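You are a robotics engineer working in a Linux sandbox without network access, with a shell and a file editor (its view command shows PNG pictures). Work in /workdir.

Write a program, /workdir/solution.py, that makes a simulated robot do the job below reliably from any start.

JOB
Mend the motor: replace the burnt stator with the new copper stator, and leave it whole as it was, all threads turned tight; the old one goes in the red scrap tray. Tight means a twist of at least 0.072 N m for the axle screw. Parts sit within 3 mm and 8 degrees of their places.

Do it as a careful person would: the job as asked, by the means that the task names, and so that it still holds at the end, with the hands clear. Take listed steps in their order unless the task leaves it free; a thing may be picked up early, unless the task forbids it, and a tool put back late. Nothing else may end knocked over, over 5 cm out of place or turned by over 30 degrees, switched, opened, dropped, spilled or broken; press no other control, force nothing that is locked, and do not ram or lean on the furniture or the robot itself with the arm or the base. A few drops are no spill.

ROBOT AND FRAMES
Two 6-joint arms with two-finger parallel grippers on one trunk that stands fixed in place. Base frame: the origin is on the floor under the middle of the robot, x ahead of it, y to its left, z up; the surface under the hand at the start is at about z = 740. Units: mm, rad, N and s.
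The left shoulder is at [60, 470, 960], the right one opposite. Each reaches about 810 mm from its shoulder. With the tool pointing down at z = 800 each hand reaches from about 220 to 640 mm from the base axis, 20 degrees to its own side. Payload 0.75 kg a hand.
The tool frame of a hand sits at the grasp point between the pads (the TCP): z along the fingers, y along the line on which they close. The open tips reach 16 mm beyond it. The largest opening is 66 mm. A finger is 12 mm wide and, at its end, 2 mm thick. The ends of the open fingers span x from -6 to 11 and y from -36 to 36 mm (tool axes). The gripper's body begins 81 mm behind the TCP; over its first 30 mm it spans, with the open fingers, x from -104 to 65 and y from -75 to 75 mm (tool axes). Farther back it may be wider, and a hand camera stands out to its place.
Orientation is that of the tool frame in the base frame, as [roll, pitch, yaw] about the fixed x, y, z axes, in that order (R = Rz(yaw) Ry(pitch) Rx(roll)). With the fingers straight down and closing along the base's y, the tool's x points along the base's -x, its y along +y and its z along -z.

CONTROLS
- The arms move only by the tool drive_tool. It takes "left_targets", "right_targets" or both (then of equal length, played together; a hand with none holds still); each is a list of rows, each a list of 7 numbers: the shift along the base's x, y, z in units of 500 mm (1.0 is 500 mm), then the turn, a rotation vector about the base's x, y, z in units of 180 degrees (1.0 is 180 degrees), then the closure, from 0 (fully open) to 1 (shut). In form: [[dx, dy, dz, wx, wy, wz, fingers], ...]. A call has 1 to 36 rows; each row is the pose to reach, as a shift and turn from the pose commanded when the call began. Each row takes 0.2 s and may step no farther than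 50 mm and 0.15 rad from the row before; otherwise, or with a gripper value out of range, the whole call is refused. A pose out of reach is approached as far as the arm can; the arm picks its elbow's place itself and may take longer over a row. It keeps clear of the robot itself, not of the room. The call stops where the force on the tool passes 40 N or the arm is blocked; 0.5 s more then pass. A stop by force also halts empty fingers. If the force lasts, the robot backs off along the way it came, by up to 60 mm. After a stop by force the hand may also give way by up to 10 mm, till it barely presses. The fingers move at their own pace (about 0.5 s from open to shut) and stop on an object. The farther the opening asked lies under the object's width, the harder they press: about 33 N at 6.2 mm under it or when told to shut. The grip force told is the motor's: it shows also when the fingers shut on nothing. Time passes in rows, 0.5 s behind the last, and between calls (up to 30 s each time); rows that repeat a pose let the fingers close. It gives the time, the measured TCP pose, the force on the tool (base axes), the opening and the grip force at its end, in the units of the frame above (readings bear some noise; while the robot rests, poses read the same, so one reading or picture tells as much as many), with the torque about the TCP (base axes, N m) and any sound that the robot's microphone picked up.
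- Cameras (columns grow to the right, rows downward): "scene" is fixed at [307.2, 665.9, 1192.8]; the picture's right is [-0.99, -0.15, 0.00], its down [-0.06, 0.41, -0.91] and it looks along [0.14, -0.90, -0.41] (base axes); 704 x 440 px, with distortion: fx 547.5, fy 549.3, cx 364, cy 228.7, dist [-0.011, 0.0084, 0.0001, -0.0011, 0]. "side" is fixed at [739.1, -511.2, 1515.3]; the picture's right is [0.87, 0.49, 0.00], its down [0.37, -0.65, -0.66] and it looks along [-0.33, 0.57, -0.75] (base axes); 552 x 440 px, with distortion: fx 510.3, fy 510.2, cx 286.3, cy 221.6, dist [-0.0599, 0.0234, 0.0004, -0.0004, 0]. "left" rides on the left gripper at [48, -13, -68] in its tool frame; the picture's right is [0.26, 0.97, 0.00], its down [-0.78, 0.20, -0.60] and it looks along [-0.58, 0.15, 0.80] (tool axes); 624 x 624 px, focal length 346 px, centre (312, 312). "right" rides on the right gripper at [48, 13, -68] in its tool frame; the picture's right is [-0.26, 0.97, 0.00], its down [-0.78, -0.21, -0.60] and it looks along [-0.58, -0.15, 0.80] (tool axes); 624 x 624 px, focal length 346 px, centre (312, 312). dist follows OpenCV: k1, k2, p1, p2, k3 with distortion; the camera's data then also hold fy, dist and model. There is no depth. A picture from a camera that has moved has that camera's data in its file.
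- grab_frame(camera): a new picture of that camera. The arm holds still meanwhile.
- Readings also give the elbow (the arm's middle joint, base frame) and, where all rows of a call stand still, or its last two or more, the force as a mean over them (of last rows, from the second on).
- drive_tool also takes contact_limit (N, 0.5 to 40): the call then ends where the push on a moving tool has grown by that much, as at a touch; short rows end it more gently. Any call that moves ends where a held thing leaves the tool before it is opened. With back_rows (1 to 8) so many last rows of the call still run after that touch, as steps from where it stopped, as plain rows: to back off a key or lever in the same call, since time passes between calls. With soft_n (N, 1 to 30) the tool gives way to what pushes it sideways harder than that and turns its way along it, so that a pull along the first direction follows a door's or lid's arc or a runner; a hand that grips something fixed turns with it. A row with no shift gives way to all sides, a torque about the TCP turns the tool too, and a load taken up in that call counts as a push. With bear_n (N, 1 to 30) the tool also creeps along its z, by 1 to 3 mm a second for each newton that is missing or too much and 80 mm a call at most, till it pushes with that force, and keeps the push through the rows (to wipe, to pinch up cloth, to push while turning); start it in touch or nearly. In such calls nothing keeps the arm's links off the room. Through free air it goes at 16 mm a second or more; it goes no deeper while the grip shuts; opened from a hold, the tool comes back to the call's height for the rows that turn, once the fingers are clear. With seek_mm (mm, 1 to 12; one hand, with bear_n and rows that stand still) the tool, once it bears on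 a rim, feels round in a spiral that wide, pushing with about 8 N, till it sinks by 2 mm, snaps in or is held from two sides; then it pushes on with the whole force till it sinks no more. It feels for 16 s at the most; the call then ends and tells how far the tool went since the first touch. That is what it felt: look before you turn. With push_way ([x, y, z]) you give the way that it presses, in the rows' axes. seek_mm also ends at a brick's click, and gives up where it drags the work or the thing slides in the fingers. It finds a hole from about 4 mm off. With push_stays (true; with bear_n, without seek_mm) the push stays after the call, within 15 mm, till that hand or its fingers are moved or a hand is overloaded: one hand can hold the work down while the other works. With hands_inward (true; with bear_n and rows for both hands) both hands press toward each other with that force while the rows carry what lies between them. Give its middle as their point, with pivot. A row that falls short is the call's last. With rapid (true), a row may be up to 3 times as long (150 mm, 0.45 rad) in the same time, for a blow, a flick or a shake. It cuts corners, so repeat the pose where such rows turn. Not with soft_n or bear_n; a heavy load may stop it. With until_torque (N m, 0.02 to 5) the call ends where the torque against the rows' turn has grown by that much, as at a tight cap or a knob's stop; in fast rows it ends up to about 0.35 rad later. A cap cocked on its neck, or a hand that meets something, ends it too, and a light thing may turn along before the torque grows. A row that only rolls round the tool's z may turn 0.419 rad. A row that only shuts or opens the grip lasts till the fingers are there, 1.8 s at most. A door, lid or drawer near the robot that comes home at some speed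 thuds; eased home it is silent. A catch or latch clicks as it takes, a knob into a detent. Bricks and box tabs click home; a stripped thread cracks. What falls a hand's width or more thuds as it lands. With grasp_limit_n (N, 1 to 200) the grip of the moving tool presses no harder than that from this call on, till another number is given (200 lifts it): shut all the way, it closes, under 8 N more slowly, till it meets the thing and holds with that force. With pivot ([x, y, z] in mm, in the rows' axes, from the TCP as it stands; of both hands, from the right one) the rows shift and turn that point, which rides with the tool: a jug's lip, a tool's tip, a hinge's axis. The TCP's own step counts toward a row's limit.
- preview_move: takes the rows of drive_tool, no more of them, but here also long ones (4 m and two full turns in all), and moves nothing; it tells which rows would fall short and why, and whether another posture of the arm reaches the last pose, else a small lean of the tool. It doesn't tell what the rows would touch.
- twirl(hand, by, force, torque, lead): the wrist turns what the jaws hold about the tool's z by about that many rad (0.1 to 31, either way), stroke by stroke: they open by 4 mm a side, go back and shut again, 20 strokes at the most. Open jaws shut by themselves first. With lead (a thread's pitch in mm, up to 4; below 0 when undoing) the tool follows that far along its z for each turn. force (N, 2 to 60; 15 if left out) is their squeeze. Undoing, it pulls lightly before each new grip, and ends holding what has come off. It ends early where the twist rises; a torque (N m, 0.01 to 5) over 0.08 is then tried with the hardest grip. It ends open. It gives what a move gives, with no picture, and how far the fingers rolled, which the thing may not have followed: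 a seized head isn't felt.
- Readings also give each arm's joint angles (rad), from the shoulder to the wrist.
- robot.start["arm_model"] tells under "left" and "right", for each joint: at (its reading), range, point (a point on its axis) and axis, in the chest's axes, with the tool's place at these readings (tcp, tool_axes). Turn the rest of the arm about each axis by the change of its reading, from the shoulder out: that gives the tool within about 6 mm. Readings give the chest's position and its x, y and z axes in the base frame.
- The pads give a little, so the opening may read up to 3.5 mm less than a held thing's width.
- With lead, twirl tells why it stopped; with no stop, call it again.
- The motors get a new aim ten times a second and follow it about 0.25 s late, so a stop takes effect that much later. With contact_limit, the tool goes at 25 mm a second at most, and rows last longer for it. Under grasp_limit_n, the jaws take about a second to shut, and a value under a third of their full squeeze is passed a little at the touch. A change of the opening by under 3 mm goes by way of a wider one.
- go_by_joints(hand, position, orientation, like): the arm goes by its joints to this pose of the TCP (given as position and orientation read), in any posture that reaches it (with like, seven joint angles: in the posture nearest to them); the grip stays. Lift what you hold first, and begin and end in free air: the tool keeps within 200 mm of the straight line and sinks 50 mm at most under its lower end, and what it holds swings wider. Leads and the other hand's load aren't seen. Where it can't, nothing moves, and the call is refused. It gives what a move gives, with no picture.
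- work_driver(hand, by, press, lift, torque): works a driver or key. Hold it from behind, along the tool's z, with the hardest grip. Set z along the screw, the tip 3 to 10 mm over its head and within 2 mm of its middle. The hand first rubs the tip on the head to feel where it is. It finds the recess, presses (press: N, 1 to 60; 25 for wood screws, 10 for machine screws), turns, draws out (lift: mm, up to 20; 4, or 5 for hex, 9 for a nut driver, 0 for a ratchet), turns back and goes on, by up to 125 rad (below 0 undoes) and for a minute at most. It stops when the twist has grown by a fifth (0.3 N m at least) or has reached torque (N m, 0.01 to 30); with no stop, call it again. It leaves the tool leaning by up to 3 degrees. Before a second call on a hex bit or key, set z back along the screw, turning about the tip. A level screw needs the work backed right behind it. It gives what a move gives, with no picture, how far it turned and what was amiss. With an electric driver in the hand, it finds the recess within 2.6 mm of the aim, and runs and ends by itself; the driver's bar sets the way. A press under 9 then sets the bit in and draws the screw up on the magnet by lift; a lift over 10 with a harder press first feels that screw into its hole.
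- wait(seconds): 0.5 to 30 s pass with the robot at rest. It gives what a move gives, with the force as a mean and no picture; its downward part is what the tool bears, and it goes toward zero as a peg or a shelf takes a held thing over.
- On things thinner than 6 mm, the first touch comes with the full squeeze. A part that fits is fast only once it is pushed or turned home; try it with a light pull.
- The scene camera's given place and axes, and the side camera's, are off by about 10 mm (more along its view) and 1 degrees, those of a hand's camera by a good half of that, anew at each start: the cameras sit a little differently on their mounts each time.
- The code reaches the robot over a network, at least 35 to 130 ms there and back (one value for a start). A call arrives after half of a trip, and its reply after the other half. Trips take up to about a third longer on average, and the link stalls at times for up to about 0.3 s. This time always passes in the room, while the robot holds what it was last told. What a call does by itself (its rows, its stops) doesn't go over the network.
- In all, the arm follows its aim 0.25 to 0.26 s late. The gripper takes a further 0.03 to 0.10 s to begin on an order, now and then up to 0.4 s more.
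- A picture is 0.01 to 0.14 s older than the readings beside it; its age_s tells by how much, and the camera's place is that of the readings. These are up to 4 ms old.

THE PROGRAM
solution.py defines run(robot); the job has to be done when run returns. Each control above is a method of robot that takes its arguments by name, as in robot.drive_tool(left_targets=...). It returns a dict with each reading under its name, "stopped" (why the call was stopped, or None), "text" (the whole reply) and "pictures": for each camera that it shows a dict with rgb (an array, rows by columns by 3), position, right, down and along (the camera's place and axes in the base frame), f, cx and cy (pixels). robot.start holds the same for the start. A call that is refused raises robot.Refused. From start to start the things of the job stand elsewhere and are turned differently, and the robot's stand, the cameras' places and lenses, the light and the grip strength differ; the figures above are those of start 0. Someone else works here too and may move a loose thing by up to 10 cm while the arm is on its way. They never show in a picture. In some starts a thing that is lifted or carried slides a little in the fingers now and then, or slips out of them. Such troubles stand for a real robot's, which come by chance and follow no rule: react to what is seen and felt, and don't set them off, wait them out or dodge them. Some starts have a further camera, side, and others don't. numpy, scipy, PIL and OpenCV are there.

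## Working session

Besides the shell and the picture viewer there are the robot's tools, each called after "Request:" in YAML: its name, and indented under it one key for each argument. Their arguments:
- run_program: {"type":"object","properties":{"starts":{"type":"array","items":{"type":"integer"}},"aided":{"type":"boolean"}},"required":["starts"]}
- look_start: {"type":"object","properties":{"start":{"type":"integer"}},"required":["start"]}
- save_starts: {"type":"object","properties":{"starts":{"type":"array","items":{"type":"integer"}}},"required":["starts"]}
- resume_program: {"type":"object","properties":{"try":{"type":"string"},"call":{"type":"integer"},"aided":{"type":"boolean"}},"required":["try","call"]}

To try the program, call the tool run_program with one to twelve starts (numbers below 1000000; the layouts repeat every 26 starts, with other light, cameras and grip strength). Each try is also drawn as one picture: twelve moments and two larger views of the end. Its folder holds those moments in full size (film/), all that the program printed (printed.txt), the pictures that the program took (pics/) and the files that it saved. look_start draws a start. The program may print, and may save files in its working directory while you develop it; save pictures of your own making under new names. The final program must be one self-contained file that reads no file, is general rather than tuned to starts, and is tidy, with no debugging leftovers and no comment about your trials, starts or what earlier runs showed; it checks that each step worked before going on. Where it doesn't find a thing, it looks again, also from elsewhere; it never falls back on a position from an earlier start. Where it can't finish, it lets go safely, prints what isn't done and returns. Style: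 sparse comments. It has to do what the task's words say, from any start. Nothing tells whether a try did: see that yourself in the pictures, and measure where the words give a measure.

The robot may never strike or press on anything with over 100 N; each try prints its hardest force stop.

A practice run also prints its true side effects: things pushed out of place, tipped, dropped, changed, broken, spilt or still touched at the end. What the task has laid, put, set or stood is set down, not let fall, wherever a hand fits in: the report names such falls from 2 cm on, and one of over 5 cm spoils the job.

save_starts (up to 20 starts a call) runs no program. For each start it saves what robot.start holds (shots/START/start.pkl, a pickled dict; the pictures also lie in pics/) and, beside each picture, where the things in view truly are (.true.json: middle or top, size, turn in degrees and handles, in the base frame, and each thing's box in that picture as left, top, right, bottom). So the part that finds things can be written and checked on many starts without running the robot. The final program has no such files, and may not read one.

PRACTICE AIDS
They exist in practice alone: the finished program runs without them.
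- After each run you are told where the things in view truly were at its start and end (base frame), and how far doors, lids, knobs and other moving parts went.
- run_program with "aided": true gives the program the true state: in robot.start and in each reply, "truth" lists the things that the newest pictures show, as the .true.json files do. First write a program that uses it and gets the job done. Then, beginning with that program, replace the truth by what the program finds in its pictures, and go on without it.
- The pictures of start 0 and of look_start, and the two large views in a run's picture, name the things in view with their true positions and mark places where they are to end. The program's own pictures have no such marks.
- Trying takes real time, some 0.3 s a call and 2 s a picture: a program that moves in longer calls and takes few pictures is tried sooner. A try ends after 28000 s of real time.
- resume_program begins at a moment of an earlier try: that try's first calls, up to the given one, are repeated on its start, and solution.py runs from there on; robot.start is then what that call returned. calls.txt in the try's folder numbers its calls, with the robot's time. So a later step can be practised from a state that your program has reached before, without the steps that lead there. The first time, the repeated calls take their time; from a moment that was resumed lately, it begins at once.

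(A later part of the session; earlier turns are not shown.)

View /workdir/m.png

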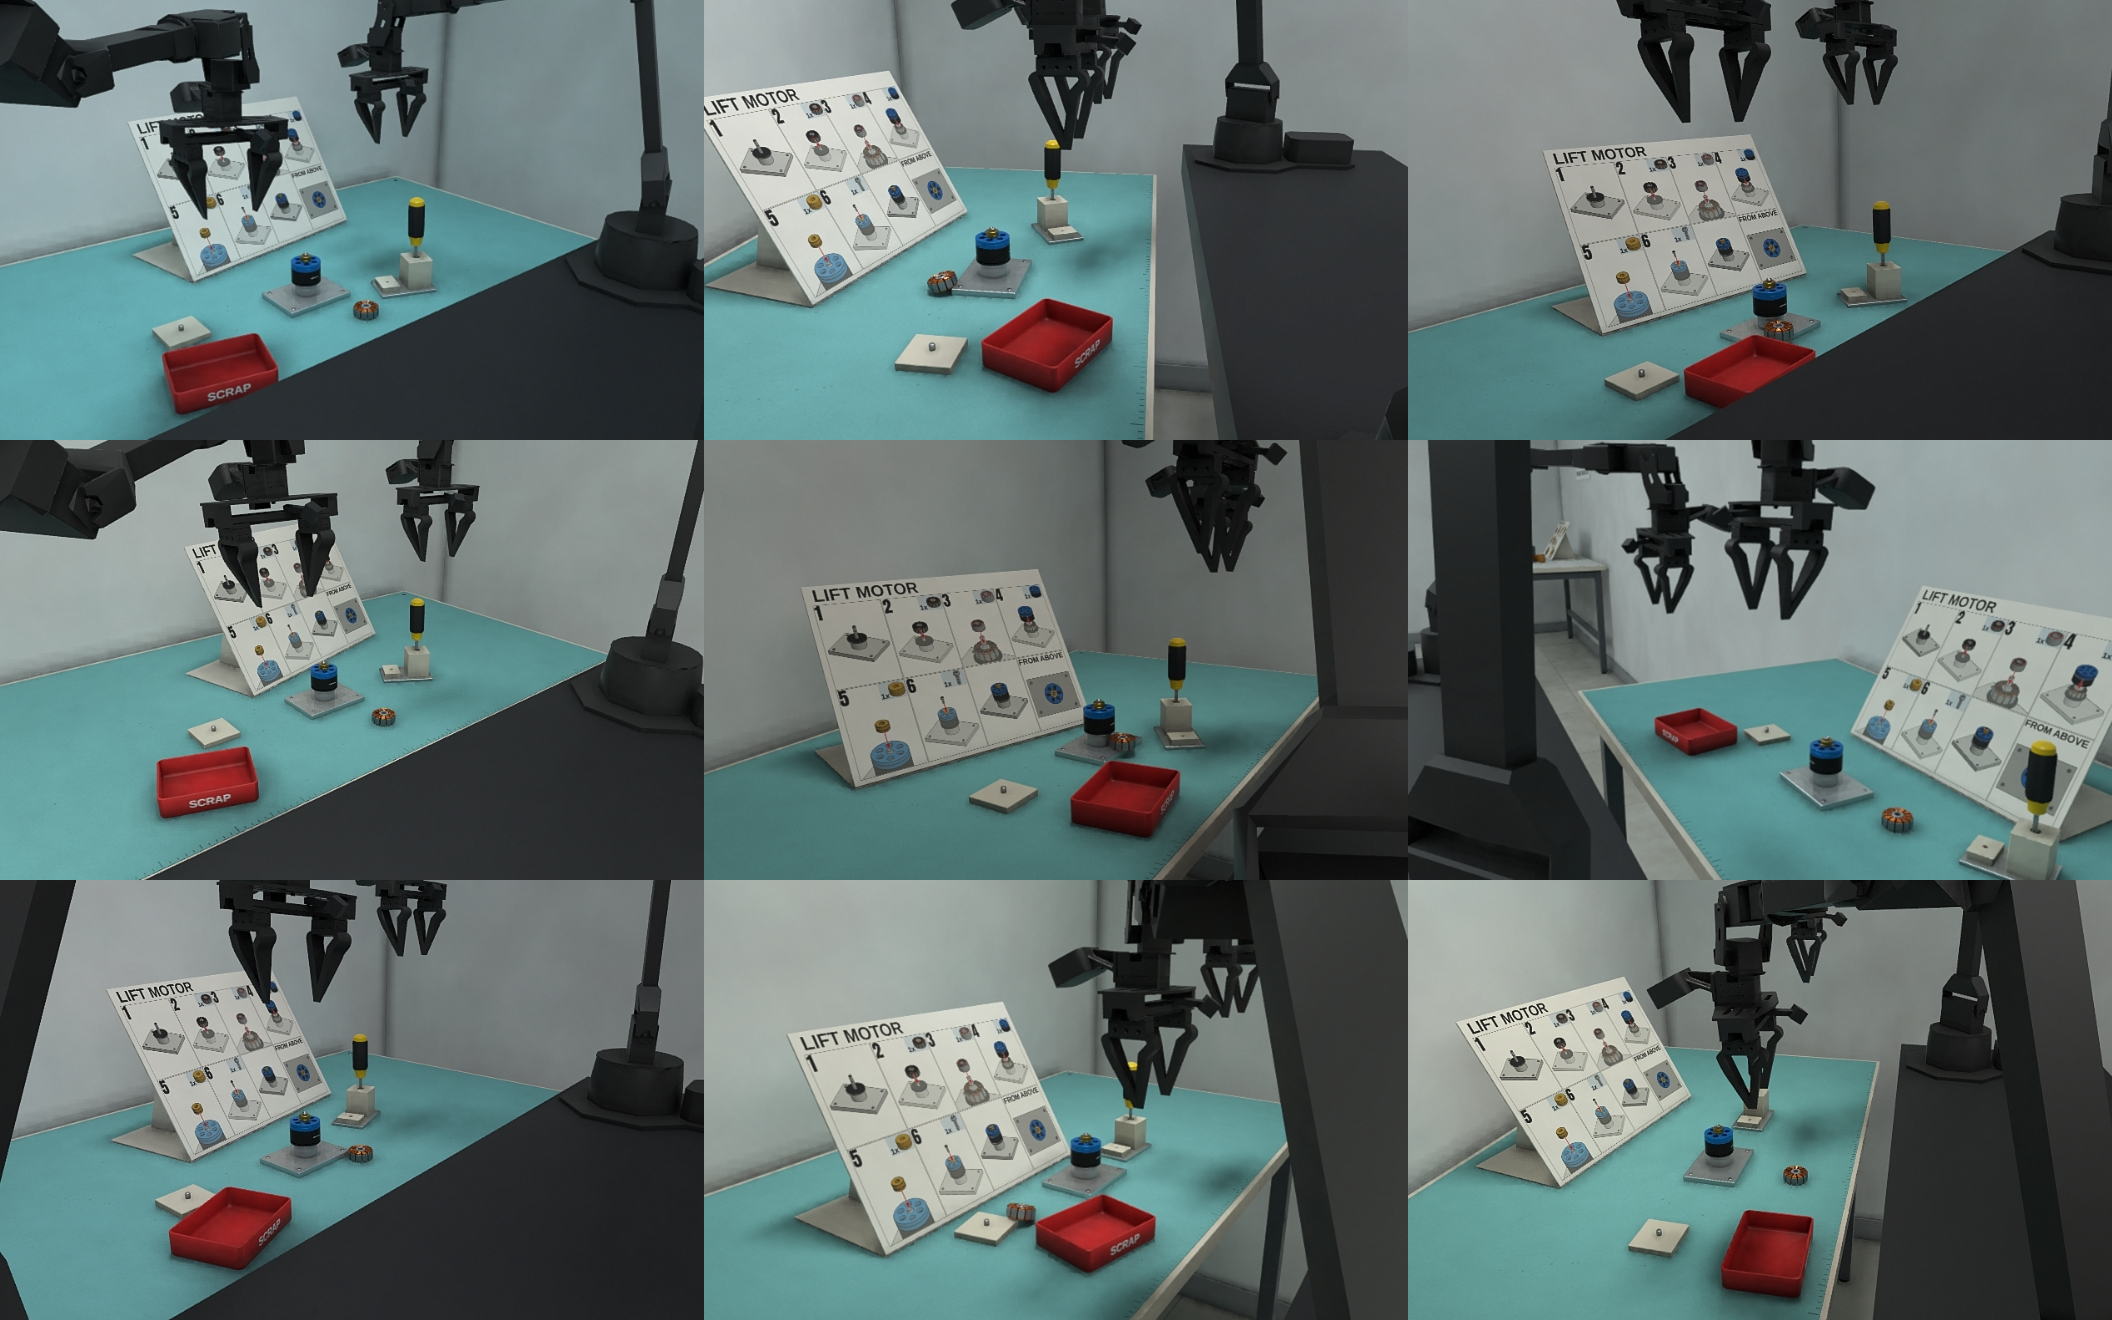

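```bash
cd /workdir; cat > base.py <<'E'
import numpy as np, cv2, json, pickle
from scipy.spatial.transform import Rotation as Rot

def rpy(o): return Rot.from_euler('xyz', o).as_matrix()
def rotv(v): return Rot.from_rotvec(v).as_matrix()
def logR(R): return Rot.from_matrix(R).as_rotvec()
DOWN = np.diag([-1., 1., -1.])
def down(yaw): return rotv([0, 0, yaw]) @ DOWN

class Arm:
    def __init__(s, robot, hand):
        s.r = robot; s.h = hand; s.last = robot.start; s.g = 0.0
    @property
    def p(s): return np.array(s.last[s.h + '_position'], float)
    @property
    def R(s): return rpy(s.last[s.h + '_orientation'])
    @property
    def f(s): return np.array(s.last[s.h + '_contact_force'], float)
    @property
    def w(s): return s.last[s.h + '_gripper_width']
    def rows(s, rows, **k):
        s.last = s.r.drive_tool(**{s.h + '_targets': [list(map(float, r)) for r in rows]}, **k)
        return s.last
    def rel(s, d, w=(0, 0, 0), g=None, step=40, astep=0.13, hold=0, **k):
        d = np.array(d, float); w = np.array(w, float)
        if g is not None: s.g = g
        n = max(1, int(np.ceil(max(np.linalg.norm(d) / step, np.linalg.norm(w) / astep))))
        rows = [[*(d * i / n / 500), *(w * i / n / np.pi), s.g] for i in range(1, n + 1)]
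        rows += [rows[-1]] * hold
        return s.rows(rows, **k)
    def to(s, p, R=None, **k):
        w = (0, 0, 0) if R is None else logR(R @ s.R.T)
        return s.rel(np.array(p) - s.p, w, **k)
    def look(s, cam=None):
        return s.r.grab_frame(camera=cam or s.h)
def T(d, name):
    for t in d['truth'] if isinstance(d['truth'], list) else d['truth']['things']:
        if t['name'] == name: return t
E
cat > e1.py <<'E'
def run(robot):
    print(robot.start.keys()); print(robot.start['truth'])
    a = Arm(robot, 'right')
    r = a.to([420, -200, 980], rotv([0, -0.45, 0]) @ down(0.15)); print(r['text']); print(r.keys(), r['pictures'].keys())
    r = a.look(); print(r['text']); print(r.keys())
    a.to([560, -130, 930], rotv([0, -0.45, 0]) @ down(0.15)); a.look()
    a.to([560, -280, 930], rotv([0, -0.45, 0]) @ down(0.15)); a.look()
    a.to([465, -150, 900], down(0)); a.look()
    r = a.to([465, -150, 860], down(0)); print(r['text']); a.look()
    r = a.to([465, -150, 860], down(0)); print(r['text']); a.look()
    a.to([356, -189, 860], down(0)); a.look()
    a.to([356, -189, 800], down(0)); a.look()
    a.to([356, -189, 960], down(0)); 
    a.to([381, -322, 960], down(0)); a.look()
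E
cat base.py e1.py > solution.py
```

```text
(no output)
```

Request:
run_program:
  starts: [1]
  aided: true

```text
start 1: the program ran to its end; ended at 14 s after 19 calls; force stops 0; side effects: none; picture: runs/003_start1/film.png
truly, at the start (base frame, mm): copper stator middle [356.0, -189.0, 749.0], turned 160.0 degrees; ball bearing middle [465.0, -150.0, 798.0], turned -90.0 degrees; rotor bell middle [465.0, -150.0, 792.0], turned -90.0 degrees; brass cup washer middle [465.0, -150.0, 812.0], turned -90.0 degrees; axle screw middle [465.0, -150.0, 811.0], turned -90.0 degrees; burnt stator middle [465.0, -150.0, 784.0], turned -90.0 degrees; scrap top [340.0, 75.0, 744.0], turned -105.0 degrees; yellow screwdriver middle [381.0, -322.0, 824.0], turned -113.0 degrees; red scrap tray middle [340.0, 75.0, 756.0], turned -105.0 degrees; screwdriver holder middle [389.0, -303.0, 768.0], turned -113.0 degrees; stator holder middle [480.0, 65.0, 749.0], turned -90.0 degrees; motor leaflet middle [764.0, -214.0, 873.0], turned -79.0 degrees
truly, at the end (base frame, mm): copper stator middle [356.0, -189.0, 749.0], turned 160.0 degrees; ball bearing middle [465.0, -150.0, 798.0], turned -90.0 degrees; rotor bell middle [465.0, -150.0, 792.0], turned -90.0 degrees; brass cup washer middle [465.0, -150.0, 812.0], turned -90.0 degrees; axle screw middle [465.0, -150.0, 811.0], turned -90.0 degrees; burnt stator middle [465.0, -150.0, 784.0], turned -90.0 degrees; scrap top [340.0, 75.0, 744.0], turned -105.0 degrees; yellow screwdriver middle [381.0, -322.0, 824.0], turned -113.0 degrees; screwdriver holder middle [389.0, -303.0, 768.0], turned -113.0 degrees; red scrap tray middle [340.0, 75.0, 756.0], turned -105.0 degrees; stator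 holder middle [480.0, 65.0, 749.0], turned -90.0 degrees; motor leaflet middle [764.0, -214.0, 873.0], turned -79.0 degrees
_orientation: [-3.063, 0.429, -2.965]
right_contact_force: [6.7, 5.1, 0.6]
right_torque: [-0.08, 0.16, -0.06]
right_gripper_width: 66.1
right_finger_force: 0.0
right_joint angles: [0.78, 0.141, 0.0, 1.738, -0.37, 0.979, 0.784]
right_elbow: [132.7, -397.9, 1247.3]
right joints allow a turn about the tool's z of: [2.269, -3.84]
chest position: [0.1, 0.1, 960.0]
chest axes: [[1.0, 0.0, 0.0], [0.0, 1.0, 0.0], [0.0, 0.0, 1.0]]
dict_keys(['stopped', 'text', 't', 'left_position', 'left_orientation', 'left_contact_force', 'left_torque', 'left_gripper_width', 'left_finger_force', 'left_joint angles', 'left_elbow', 'right_position', 'right_orientation', 'right_contact_force', 'right_torque', 'right_gripper_width', 'right_finger_force', 'right_joint angles', 'right_elbow', "right joints allow a turn about the tool's z of", 'chest position', 'chest axes', 'truth', 'pictures']) dict_keys([])
taken
dict_keys(['stopped', 'text', 'taken', 'truth', 'pictures'])
t: 7.4
left_position: [350.1, 32.1, 976.5]
left_orientation: [3.129, -0.012, 3.136]
left_contact_force: [3.4, -5.6, 1.2]
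left_torque: [0.12, 0.02, 0.01]
left_gripper_width: 66.2
left_finger_force: 0.1
left_joint angles: [0.984, 0.649, 0.0, 0.878, 0.003, 1.632, 0.979]
left_elbow: [186.7, 281.2, 1162.1]
right_position: [467.7, -149.0, 864.5]
right_orientation: [3.138, 0.002, 3.133]
right_contact_force: [0.8, 0.6, 3.3]
right_torque: [-0.17, 0.17, 0.01]
right_gripper_width: 66.1
right_finger_force: 0.1
right_joint angles: [0.667, 0.67, 0.0, 1.218, 0.002, 1.25, 0.674]
right_elbow: [244.6, -324.9, 1157.8]
right joints allow a turn about the tool's z of: [2.269, -3.665]
chest position: [0.1, 0.1, 960.0]
chest axes: [[1.0, 0.0, 0.0], [0.0, 1.0, 0.0], [0.0, 0.0, 1.0]]
t: 8.3
left_position: [350.1, 32.2, 976.5]
left_orientation: [3.129, -0.012, 3.136]
left_contact_force: [3.7, -4.7, 1.4]
left_torque: [0.12, 0.01, 0.0]
left_gripper_width: 66.2
left_finger_force: 0.0
left_joint angles: [0.984, 0.649, 0.0, 0.878, 0.003, 1.632, 0.979]
left_elbow: [186.7, 281.2, 1162.1]
right_position: [464.8, -151.2, 858.0]
right_orientation: [-3.139, -0.004, 3.14]
right_contact_force: [2.5, 3.0, 2.6]
right_torque: [-0.21, 0.17, 0.02]
right_gripper_width: 66.1
right_finger_force: 0.0
right_joint angles: [0.667, 0.67, 0.0, 1.241, 0.002, 1.234, 0.667]
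right_elbow: [244.6, -324.9, 1157.8]
right joints allow a turn about the tool's z of: [2.269, -3.665]
chest position: [0.1, 0.1, 960.0]
chest axes: [[1.0, 0.0, 0.0], [0.0, 1.0, 0.0], [0.0, 0.0, 1.0]]
```

```bash
cd /workdir; ls runs/003_start1 runs/003_start1/pics; cat runs/003_start1/calls.txt | cut -c1-200; cat > mont.py <<'E'
import sys
from PIL import Image
# usage: mont.py cols scale files[:x0,y0,x1,y1]
cols=int(sys.argv[1]); sc=float(sys.argv[2]); ims=[]
for a in sys.argv[3:]:
    f,*c=a.split(':'); im=Image.open(f).convert('RGB')
    if c: im=im.crop(tuple(map(int,c[0].split(','))))
    ims.append(im.resize((int(im.width*sc),int(im.height*sc)),Image.BICUBIC))
w=max(i.width for i in ims);h=max(i.height for i in ims)
W=Image.new('RGB',(w*cols,h*((len(ims)+cols-1)//cols)))
for k,i in enumerate(ims): W.paste(i,((k%cols)*w,(k//cols)*h))
W.save('/workdir/m.png')
E
python3 mont.py 3 1 $(ls runs/003_start1/pics/*right.png | tail -9)
```

```text
runs/003_start1:
calls.txt
film
film.png
pics
printed.txt
solution.py

runs/003_start1/pics:
000_left.json
000_left.png
000_right.json
000_right.png
000_scene.json
000_scene.png
000_side.json
000_side.png
002_right.json
002_right.png
004_right.json
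004_right.png
006_right.json
006_right.png
009_right.json
009_right.png
011_right.json
011_right.png
013_right.json
013_right.png
015_right.json
015_right.png
017_right.json
017_right.png
021_right.json
021_right.png
1 1.4 s drive_tool
2 1.5 s grab_frame
3 3.1 s drive_tool
4 3.2 s grab_frame
5 4.6 s drive_tool
6 4.7 s grab_frame
7 6.3 s drive_tool
8 6.4 s grab_frame
9 7.4 s drive_tool
10 7.5 s grab_frame
11 8.3 s drive_tool
12 8.3 s grab_frame
13 9.6 s drive_tool
14 9.6 s grab_frame
15 10.6 s drive_tool
16 10.7 s grab_frame
17 12.1 s drive_tool
18 13.5 s drive_tool
19 13.6 s grab_frame
```

View /workdir/m.png

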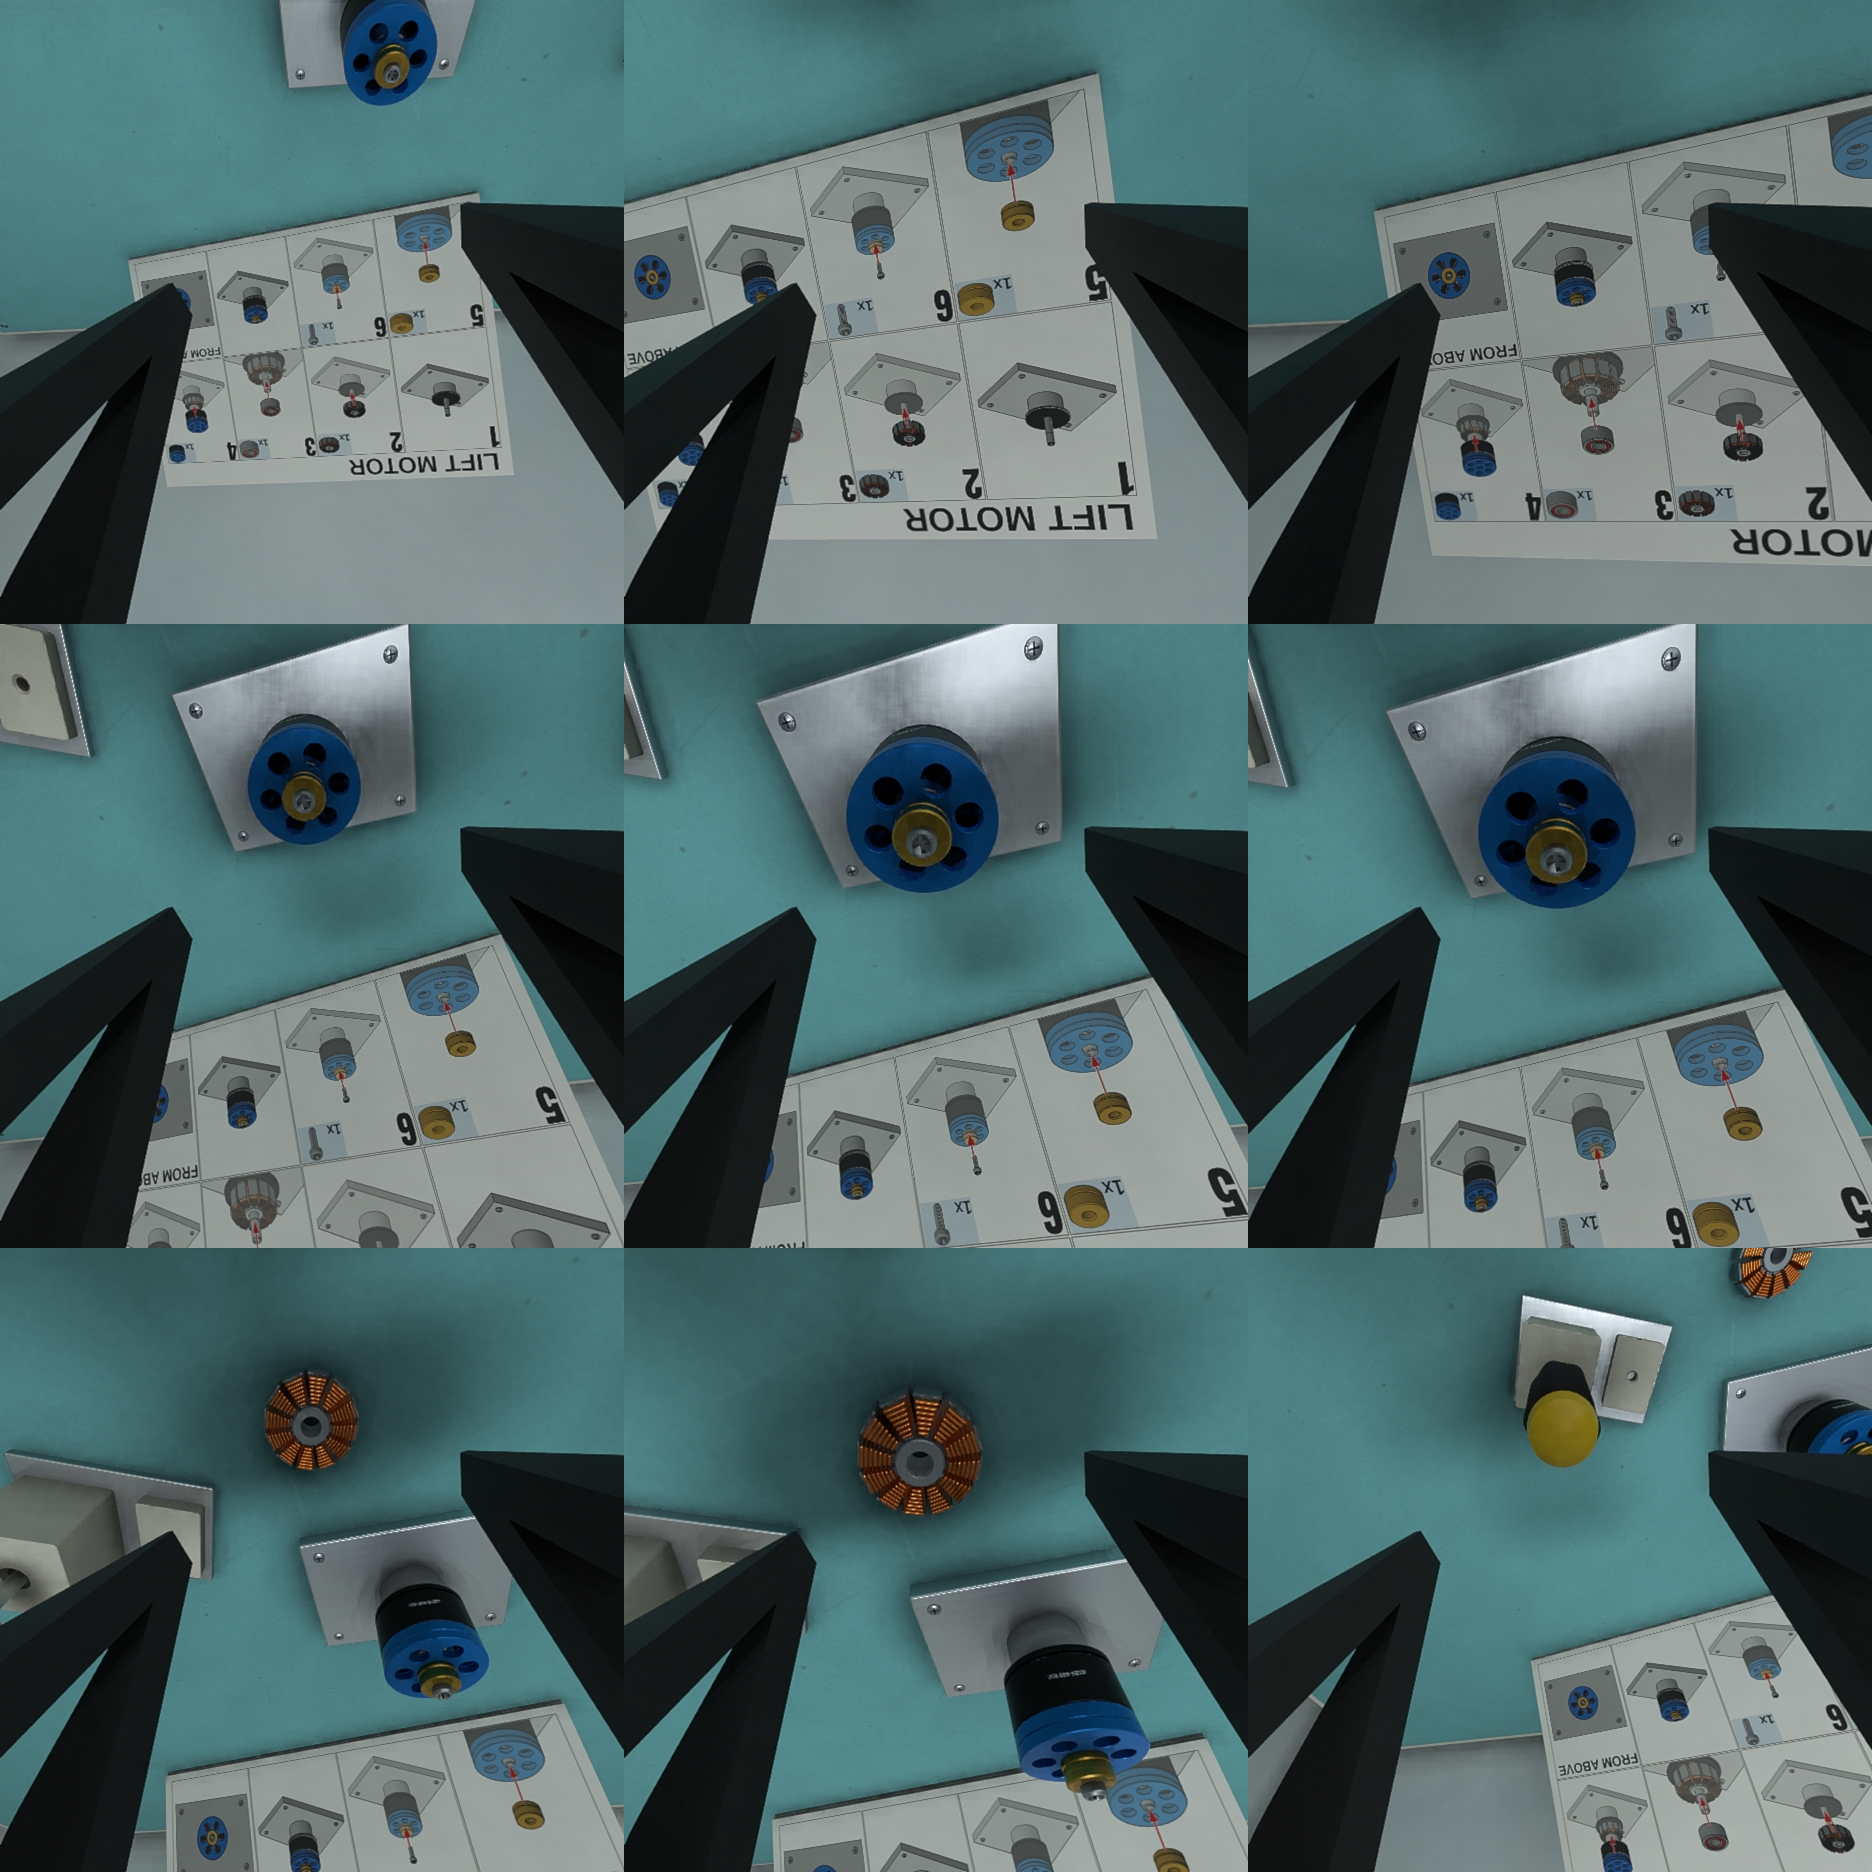

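```bash
cd /workdir; python3 - <<'E'
from PIL import Image
P='runs/003_start1/pics/'
a=Image.open(P+'004_right.png').rotate(180).crop((90,80,470,540)).resize((950,1150),Image.BICUBIC)
b=Image.open(P+'006_right.png').rotate(180).crop((0,90,400,330)).resize((1000,600),Image.BICUBIC)
c=Image.open(P+'013_right.png').crop((250,170,370,290)).resize((500,500),Image.BICUBIC)
d=Image.open(P+'017_right.png').crop((400,460,520,580)).rotate(180).resize((500,500),Image.BICUBIC)
W=Image.new('RGB',(1950,1150));W.paste(a,(0,0));W.paste(b,(950,0));W.paste(c,(950,600));W.paste(d,(1450,600));W=W.resize((1560,920));W.save('m.png')
E
head -c 2500 runs/003_start1/printed.txt
```

```text
dict_keys(['stopped', 'text', 't', 'left_position', 'left_orientation', 'left_contact_force', 'left_torque', 'left_gripper_width', 'left_finger_force', 'left_joint angles', 'left_elbow', 'right_position', 'right_orientation', 'right_contact_force', 'right_torque', 'right_gripper_width', 'right_finger_force', 'right_joint angles', 'right_elbow', 'chest position', 'chest axes', 'truth', 'pictures', 'arm_model'])
[{'name': 'copper stator', 'centre': [356.0, -189.0, 749.0], 'size': [40.0, 40.0, 17.0], 'yaw': 160.0, 'tilt': 0, 'foot_top_z': [740.0, 757.0]}, {'name': 'ball bearing', 'centre': [465.0, -150.0, 798.0], 'size': [21.0, 21.0, 11.0], 'yaw': -90.0, 'tilt': 0, 'foot_top_z': [792.0, 803.0]}, {'name': 'rotor bell', 'centre': [465.0, -150.0, 792.0], 'size': [49.0, 49.0, 32.0], 'yaw': -90.0, 'tilt': 0, 'foot_top_z': [776.0, 808.0]}, {'name': 'brass cup washer', 'centre': [465.0, -150.0, 812.0], 'size': [17.0, 17.0, 9.0], 'yaw': -90.0, 'tilt': 0, 'foot_top_z': [808.0, 817.0]}, {'name': 'axle screw', 'centre': [465.0, -150.0, 811.0], 'size': [9.0, 9.0, 20.0], 'yaw': -90.0, 'tilt': 0, 'foot_top_z': [801.0, 821.0]},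 {'name': 'burnt stator', 'centre': [465.0, -150.0, 784.0], 'size': [40.0, 40.0, 17.0], 'yaw': -90.0, 'tilt': 0, 'foot_top_z': [775.0, 792.0]}, {'name': 'scrap', 'top': [340.0, 75.0, 744.0], 'size': [124.0, 94.0], 'yaw': -105.0}, {'name': 'yellow screwdriver', 'centre': [381.0, -322.0, 824.0], 'size': [28.0, 24.0, 156.0], 'yaw': -113.0, 'tilt': 2, 'foot_top_z': [746.0, 902.0]}, {'name': 'red scrap tray', 'centre': [340.0, 75.0, 756.0], 'size': [130.0, 100.0, 32.0], 'yaw': -105.0, 'tilt': 0, 'foot_top_z': [740.0, 772.0]}, {'name': 'screwdriver holder', 'centre': [389.0, -303.0, 768.0], 'size': [100.0, 64.0, 56.0], 'yaw': -113.0, 'tilt': 0, 'foot_top_z': [740.0, 796.0]}, {'name': 'stator holder', 'centre': [480.0, 65.0, 749.0], 'size': [64.0, 64.0, 18.0], 'yaw': -90.0, 'tilt': 0, 'foot_top_z': [740.0, 758.0]}, {'name': 'motor leaflet', 'centre': [764.0, -214.0, 873.0], 'size': [420.0, 193.0, 265.0], 'yaw': -79.0, 'tilt': 0, 'foot_top_z': [740.0, 1005.0]}]
t: 1.4
left_position: [350.3, 31.8, 976.8]
left_orientation: [3.129, -0.01, 3.136]
left_contact_force: [5.7, -9.5, 2.9]
left_torque: [0.19, 0.01, 0.01]
left_gripper_width: 66.2
left_finger_force: 0.1
left_joint angles: [0.984, 0.649, 0.0, 0.876, 0.003, 1.632, 0.979]
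left_elbow: [187.9, 277.0, 1162.5]
right_position: [419.4, -199.0, 976.5]
right_orientation: [-3.063, 0.429, -2.965]
right_contact_force: 
```

View /workdir/m.png

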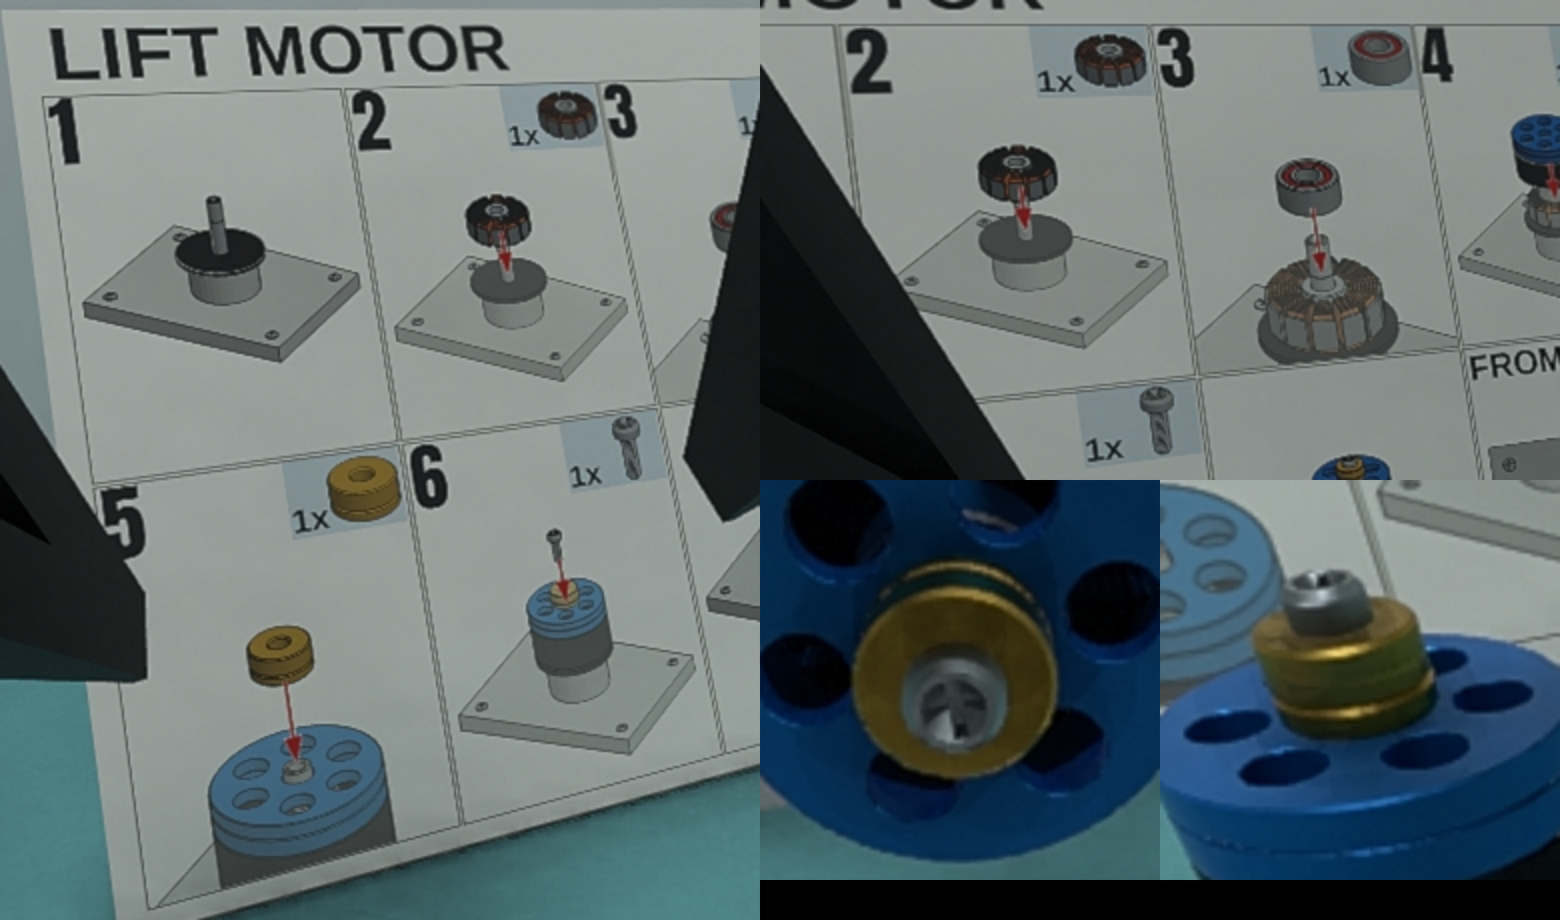

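```bash
cd /workdir; python3 - <<'E'
import pickle,numpy as np
from scipy.spatial.transform import Rotation as Rot
for s in range(0,26,3):
    d=pickle.load(open(f'shots/{s}/start.pkl','rb'))
    for h in ('right','left'):
        p=d['pictures'][h]; R=Rot.from_euler('xyz',d[h+'_orientation']).as_matrix()
        print(s,h,p['f'],p['cx'],p['cy'],p.get('dist'),p['rgb'].shape,np.round(R.T@(p['position']-d[h+'_position']),1),np.round(R.T@p['along'],3),np.round(R.T@p['right'],3))
E
cat >> base.py <<'E'
LOG = []
def shot(a, tag, cam=None):
    r = a.look(cam); c = cam or a.h
    d = dict(tag=tag, cam=c, pic=r['pictures'][c], read={k: v for k, v in a.last.items() if k not in ('pictures', 'text')}, truth=r.get('truth'))
    LOG.append(d); pickle.dump(LOG, open('log.pkl', 'wb')); return d
E
cat > e2.py <<'E'
def run(robot):
    a = Arm(robot, 'right'); l = Arm(robot, 'left')
    a.to([465, -150, 930], down(0)); a.to([465, -150, 870], down(0))
    for g in (0, .2, .4, .6, .8, 1.0, 0):
        a.rel([0, 0, 0], g=g, hold=3); shot(a, 'g%.1f' % g); print(g, a.w, a.p)
    for ax in range(3):
        for st in (0.5, -0.5, 2, -2):
            o = []
            for i in range(8 if abs(st) < 1 else 4):
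                d = np.zeros(3); d[ax] = st; p0 = a.p
                a.rel(d); o.append(np.round(a.p - p0, 1).tolist())
            print(ax, st, o, a.f)
    for y in (0.5, 1.0, 1.5, -0.5, -1, -1.5):
        a.to([465, -150, 870], down(y)); shot(a, 'yaw%.1f' % y); print(a.p, a.last['right_joint angles'])
    a.to([400, -100, 900], down(0)); 
    l.last = a.last
    print(l.to([400, 40, 930], rotv([-0.75, 0, 0]) @ down(-np.pi / 2))['text'])
    for y in (0, 0.8, 1.57, -0.8, -1.57):
        a.last = l.last
        a.to([400, -100, 900], down(y)); l.last = a.last; shot(l, 'side%.1f' % y)
E
cat base.py e2.py > solution.py
```

```text
0 right 345.6 312.0 312.0 None (624, 624, 3) [ 47.5  12.8 -67.4] [-0.577 -0.153  0.803] [-0.257  0.967 -0.   ]
0 left 345.6 312.0 312.0 None (624, 624, 3) [ 47.5 -12.5 -68.4] [-0.576  0.152  0.803] [0.256 0.967 0.001]
3 right 345.6 312.0 312.0 None (624, 624, 3) [ 48.   12.6 -67.5] [-0.577 -0.154  0.802] [-0.257  0.967  0.001]
3 left 345.6 312.0 312.0 None (624, 624, 3) [ 47.7 -12.4 -68.3] [-0.577  0.151  0.803] [0.255 0.967 0.001]
6 right 345.6 312.0 312.0 None (624, 624, 3) [ 47.3  12.7 -67.4] [-0.577 -0.152  0.803] [-0.257  0.966 -0.002]
6 left 345.6 312.0 312.0 None (624, 624, 3) [ 47.5 -12.3 -68.7] [-0.576  0.154  0.803] [ 0.256  0.967 -0.002]
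9 right 345.6 312.0 312.0 None (624, 624, 3) [ 47.7  12.5 -67.4] [-0.577 -0.152  0.803] [-0.255  0.967 -0.001]
9 left 345.6 312.0 312.0 None (624, 624, 3) [ 47.7 -12.5 -68.8] [-0.577  0.153  0.803] [ 0.257  0.966 -0.   ]
12 right 345.6 312.0 312.0 None (624, 624, 3) [ 47.6  12.6 -67.3] [-0.577 -0.151  0.803] [-0.254  0.967 -0.001]
12 left 345.6 312.0 312.0 None (624, 624, 3) [ 47.5 -12.2 -68.5] [-0.577  0.153  0.802] [ 0.256  0.967 -0.001]
15 right 345.6 312.0 312.0 None (624, 624, 3) [ 47.6  12.6 -67.8] [-0.577 -0.154  0.802] [-0.258  0.966  0.001]
15 left 345.6 312.0 312.0 None (624, 624, 3) [ 47.3 -12.6 -68.2] [-0.576  0.153  0.803] [ 0.255  0.967 -0.001]
18 right 345.6 312.0 312.0 None (624, 624, 3) [ 47.9  12.7 -67.6] [-0.576 -0.154  0.803] [-0.256  0.967  0.001]
18 left 345.6 312.0 312.0 None (624, 624, 3) [ 47.5 -12.3 -68.1] [-0.577  0.151  0.803] [0.255 0.967 0.001]
21 right 345.6 312.0 312.0 None (624, 624, 3) [ 47.7  12.4 -67.5] [-0.577 -0.154  0.802] [-0.256  0.967  0.002]
21 left 345.6 312.0 312.0 None (624, 624, 3) [ 47.3 -12.7 -68.7] [-0.578  0.151  0.802] [0.256 0.967 0.002]
24 right 345.6 312.0 312.0 None (624, 624, 3) [ 47.3  12.4 -67.7] [-0.577 -0.153  0.803] [-0.256  0.967 -0.   ]
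24 left 345.6 312.0 312.0 None (624, 624, 3) [ 47.5 -12.7 -68.3] [-0.577  0.153  0.803] [0.256 0.967 0.   ]
```

Request:
run_program:
  starts: [1]
  aided: true

```text
start 1: the program ran to its end; ended at 101 s after 112 calls; force stops 0; side effects: none; picture: runs/004_start1/film.png
truly, at the start (base frame, mm): copper stator middle [356.0, -189.0, 749.0], turned 160.0 degrees; ball bearing middle [465.0, -150.0, 798.0], turned -90.0 degrees; rotor bell middle [465.0, -150.0, 792.0], turned -90.0 degrees; brass cup washer middle [465.0, -150.0, 812.0], turned -90.0 degrees; axle screw middle [465.0, -150.0, 811.0], turned -90.0 degrees; burnt stator middle [465.0, -150.0, 784.0], turned -90.0 degrees; scrap top [340.0, 75.0, 744.0], turned -105.0 degrees; yellow screwdriver middle [381.0, -322.0, 824.0], turned -113.0 degrees; red scrap tray middle [340.0, 75.0, 756.0], turned -105.0 degrees; screwdriver holder middle [389.0, -303.0, 768.0], turned -113.0 degrees; stator holder middle [480.0, 65.0, 749.0], turned -90.0 degrees; motor leaflet middle [764.0, -214.0, 873.0], turned -79.0 degrees
truly, at the end (base frame, mm): copper stator middle [356.0, -189.0, 749.0], turned 160.0 degrees; ball bearing middle [465.0, -150.0, 798.0], turned -90.0 degrees; rotor bell middle [465.0, -150.0, 792.0], turned -90.0 degrees; brass cup washer middle [465.0, -150.0, 812.0], turned -90.0 degrees; axle screw middle [465.0, -150.0, 811.0], turned -90.0 degrees; burnt stator middle [465.0, -150.0, 784.0], turned -90.0 degrees; scrap top [340.0, 75.0, 744.0], turned -105.0 degrees; red scrap tray middle [340.0, 75.0, 756.0], turned -105.0 degrees; stator holder middle [480.0, 65.0, 749.0], turned -90.0 degrees; yellow screwdriver middle [381.0, -322.0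, 824.0], turned -113.0 degrees; screwdriver holder middle [389.0, -303.0, 768.0], turned -113.0 degrees; motor leaflet middle [764.0, -214.0, 873.0], turned -79.0 degrees
 [-1.0, -0.7, -1.2], [-0.1, 0.0, -0.1], [-0.2, -0.1, -0.3]] [4.6 3.  0.8]
0 2 [[-0.1, 0.0, -0.1], [0.5, 0.4, 0.6], [2.4, 0.1, 1.1], [2.3, 0.9, 0.5]] [-8.8 -6.7 -0.1]
0 -2 [[0.1, -0.1, -0.1], [-1.9, -1.6, -3.0], [-1.8, 0.2, -2.1], [-2.6, 0.0, -2.9]] [9.3 7.2 0.5]
1 0.5 [[-0.4, -0.2, -0.3], [-0.4, 0.8, 0.0], [0.0, 0.0, 0.1], [-0.1, 0.2, 0.1], [0.1, 0.0, 0.2], [-1.0, 1.1, 0.4], [0.0, 0.2, 0.1], [0.0, 0.2, 0.2]] [-1.6 -1.9 -2.1]
1 -0.5 [[0.0, 0.0, 0.2], [0.0, 0.1, -0.2], [0.1, 0.1, 0.2], [0.0, 0.0, 0.1], [0.0, 0.0, 0.0], [0.0, 0.0, 0.1], [0.0, -0.1, 0.0], [0.2, -0.6, -0.4]] [ 7.4  5.7 -0.9]
1 2 [[0.1, -0.1, 0.1], [0.1, 1.6, 1.6], [-0.1, 2.6, 2.0], [-0.2, 1.4, 1.1]] [-7.4 -6.3 -1.3]
1 -2 [[0.1, 0.1, 0.1], [0.0, -0.7, -0.4], [0.4, -2.7, -1.5], [-0.7, -1.7, -2.4]] [ 7.   5.9 -0.4]
2 0.5 [[0.0, -0.2, 0.0], [0.3, -0.3, 0.1], [0.0, 0.0, 0.1], [0.1, -0.1, 0.0], [0.0, 0.0, 0.1], [-0.1, -0.1, 0.1], [0.0, -0.1, 0.2], [0.0, 0.0, 0.1]] [ 2.7  3.2 -3.7]
2 -0.5 [[0.0, -0.3, 0.2], [0.0, -0.1, 0.1], [0.0, 0.0, 0.1], [0.0, 0.0, 0.1], [0.0, -0.1, 0.1], [0.0, 0.0, 0.0], [0.1, 0.1, 0.0], [0.0, 0.0, 0.0]] [ 5.4  5.5 -0.2]
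2 2 [[0.0, 0.0, 0.0], [0.0, -0.1, 0.1], [-0.6, -0.5, 0.5], [-0.9, -0.5, 0.0]] [-0.2  0.6 -3.3]
2 -2 [[0.1, 0.0, 0.3], [0.1, 0.1, 0.2], [1.3, 0.8, 0.2], [0.4, 0.3, -0.2]] [6.4 6.3 0.9]
[ 464.9 -150.   864.8] [0.663, 0.667, 0.0, 1.223, 0.016, 1.258, 0.159]
[ 463.2 -151.3  865.6] [0.663, 0.667, 0.0, 1.222, 0.016, 1.271, -0.335]
[ 464.7 -150.9  868.9] [0.661, 0.663, 0.0, 1.215, 0.017, 1.274, -0.848]
[ 468.4 -148.9  885.1] [0.682, 0.682, 0.0, 1.126, -0.042, 1.372, 1.187]
[ 462.8 -149.1  859.5] [0.677, 0.682, 0.0, 1.215, -0.01, 1.269, 1.669]
[ 464.5 -149.6  866.8] [0.675, 0.665, 0.0, 1.22, -0.016, 1.264, 2.182]
t: 89.0
left_position: [399.1, 40.7, 934.9]
left_orientation: [-3.121, 0.749, 1.58]
left_contact_force: [-3.4, 2.3, 1.6]
left_torque: [0.03, -0.22, 0.12]
left_gripper_width: 66.2
left_finger_force: 0.1
left_joint angles: [0.709, 0.429, 0.0, 1.58, 0.831, 0.794, -1.361]
left_elbow: [197.5, 354.7, 1206.0]
right_position: [401.9, -102.5, 901.6]
right_orientation: [3.137, -0.049, 3.129]
right_contact_force: [5.2, 4.8, -1.8]
right_torque: [-0.19, 0.12, 0.0]
right_gripper_width: 65.7
right_finger_force: 0.0
right_joint angles: [0.806, 0.595, 0.0, 1.225, 0.04, 1.353, 0.808]
right_elbow: [211.2, -313.1, 1175.2]
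left joints allow a turn about the tool's z of: [1.571, -4.363]
chest position: [0.1, 0.1, 960.0]
chest axes: [[1.0, 0.0, 0.0], [0.0, 1.0, 0.0], [0.0, 0.0, 1.0]]
```

```bash
cd /workdir; d=$(ls -d runs/* | tail -1); echo $d; ls $d; head -30 $d/printed.txt; python3 mont.py 4 0.7 $(ls $d/pics/*right.png | sed -n '2p;5p;7p;9p;11p;14p') $(ls $d/pics/*left.png | tail -5)
```

```text
runs/004_start1
calls.txt
film
film.png
log.pkl
pics
printed.txt
solution.py
0 66.1 [ 467.5 -149.3  872.5]
0.2 53.0 [ 467.  -149.4  870.9]
0.4 39.9 [ 466.3 -150.   870.3]
0.6 26.1 [ 466.8 -150.3  870. ]
0.8 12.9 [ 466.6 -150.1  869.8]
1.0 0.0 [ 466.6 -149.8  869.5]
0 65.7 [ 466.6 -149.9  869.3]
0 0.5 [[0.0, 0.0, -0.1], [0.1, -0.2, -0.1], [0.2, -0.2, 0.0], [0.1, -0.2, 0.1], [0.1, 0.1, 0.0], [0.8, -1.2, -0.5], [0.8, 0.6, 0.3], [0.1, 0.0, 0.0]] [-9.2 -6.8 -0.4]
0 -0.5 [[0.1, 0.0, 0.1], [0.1, 0.0, 0.0], [0.0, 0.0, -0.1], [-0.1, 0.0, -0.1], [0.0, 0.0, 0.0], [-1.0, -0.7, -1.2], [-0.1, 0.0, -0.1], [-0.2, -0.1, -0.3]] [4.6 3.  0.8]
0 2 [[-0.1, 0.0, -0.1], [0.5, 0.4, 0.6], [2.4, 0.1, 1.1], [2.3, 0.9, 0.5]] [-8.8 -6.7 -0.1]
0 -2 [[0.1, -0.1, -0.1], [-1.9, -1.6, -3.0], [-1.8, 0.2, -2.1], [-2.6, 0.0, -2.9]] [9.3 7.2 0.5]
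1 0.5 [[-0.4, -0.2, -0.3], [-0.4, 0.8, 0.0], [0.0, 0.0, 0.1], [-0.1, 0.2, 0.1], [0.1, 0.0, 0.2], [-1.0, 1.1, 0.4], [0.0, 0.2, 0.1], [0.0, 0.2, 0.2]] [-1.6 -1.9 -2.1]
1 -0.5 [[0.0, 0.0, 0.2], [0.0, 0.1, -0.2], [0.1, 0.1, 0.2], [0.0, 0.0, 0.1], [0.0, 0.0, 0.0], [0.0, 0.0, 0.1], [0.0, -0.1, 0.0], [0.2, -0.6, -0.4]] [ 7.4  5.7 -0.9]
1 2 [[0.1, -0.1, 0.1], [0.1, 1.6, 1.6], [-0.1, 2.6, 2.0], [-0.2, 1.4, 1.1]] [-7.4 -6.3 -1.3]
1 -2 [[0.1, 0.1, 0.1], [0.0, -0.7, -0.4], [0.4, -2.7, -1.5], [-0.7, -1.7, -2.4]] [ 7.   5.9 -0.4]
2 0.5 [[0.0, -0.2, 0.0], [0.3, -0.3, 0.1], [0.0, 0.0, 0.1], [0.1, -0.1, 0.0], [0.0, 0.0, 0.1], [-0.1, -0.1, 0.1], [0.0, -0.1, 0.2], [0.0, 0.0, 0.1]] [ 2.7  3.2 -3.7]
2 -0.5 [[0.0, -0.3, 0.2], [0.0, -0.1, 0.1], [0.0, 0.0, 0.1], [0.0, 0.0, 0.1], [0.0, -0.1, 0.1], [0.0, 0.0, 0.0], [0.1, 0.1, 0.0], [0.0, 0.0, 0.0]] [ 5.4  5.5 -0.2]
2 2 [[0.0, 0.0, 0.0], [0.0, -0.1, 0.1], [-0.6, -0.5, 0.5], [-0.9, -0.5, 0.0]] [-0.2  0.6 -3.3]
2 -2 [[0.1, 0.0, 0.3], [0.1, 0.1, 0.2], [1.3, 0.8, 0.2], [0.4, 0.3, -0.2]] [6.4 6.3 0.9]
[ 464.9 -150.   864.8] [0.663, 0.667, 0.0, 1.223, 0.016, 1.258, 0.159]
[ 463.2 -151.3  865.6] [0.663, 0.667, 0.0, 1.222, 0.016, 1.271, -0.335]
[ 464.7 -150.9  868.9] [0.661, 0.663, 0.0, 1.215, 0.017, 1.274, -0.848]
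[ 468.4 -148.9  885.1] [0.682, 0.682, 0.0, 1.126, -0.042, 1.372, 1.187]
[ 462.8 -149.1  859.5] [0.677, 0.682, 0.0, 1.215, -0.01, 1.269, 1.669]
[ 464.5 -149.6  866.8] [0.675, 0.665, 0.0, 1.22, -0.016, 1.264, 2.182]
t: 89.0
left_position: [399.1, 40.7, 934.9]
left_orientation: [-3.121, 0.749, 1.58]
left_contact_force: [-3.4, 2.3, 1.6]
left_torque: [0.03, -0.22, 0.12]
```

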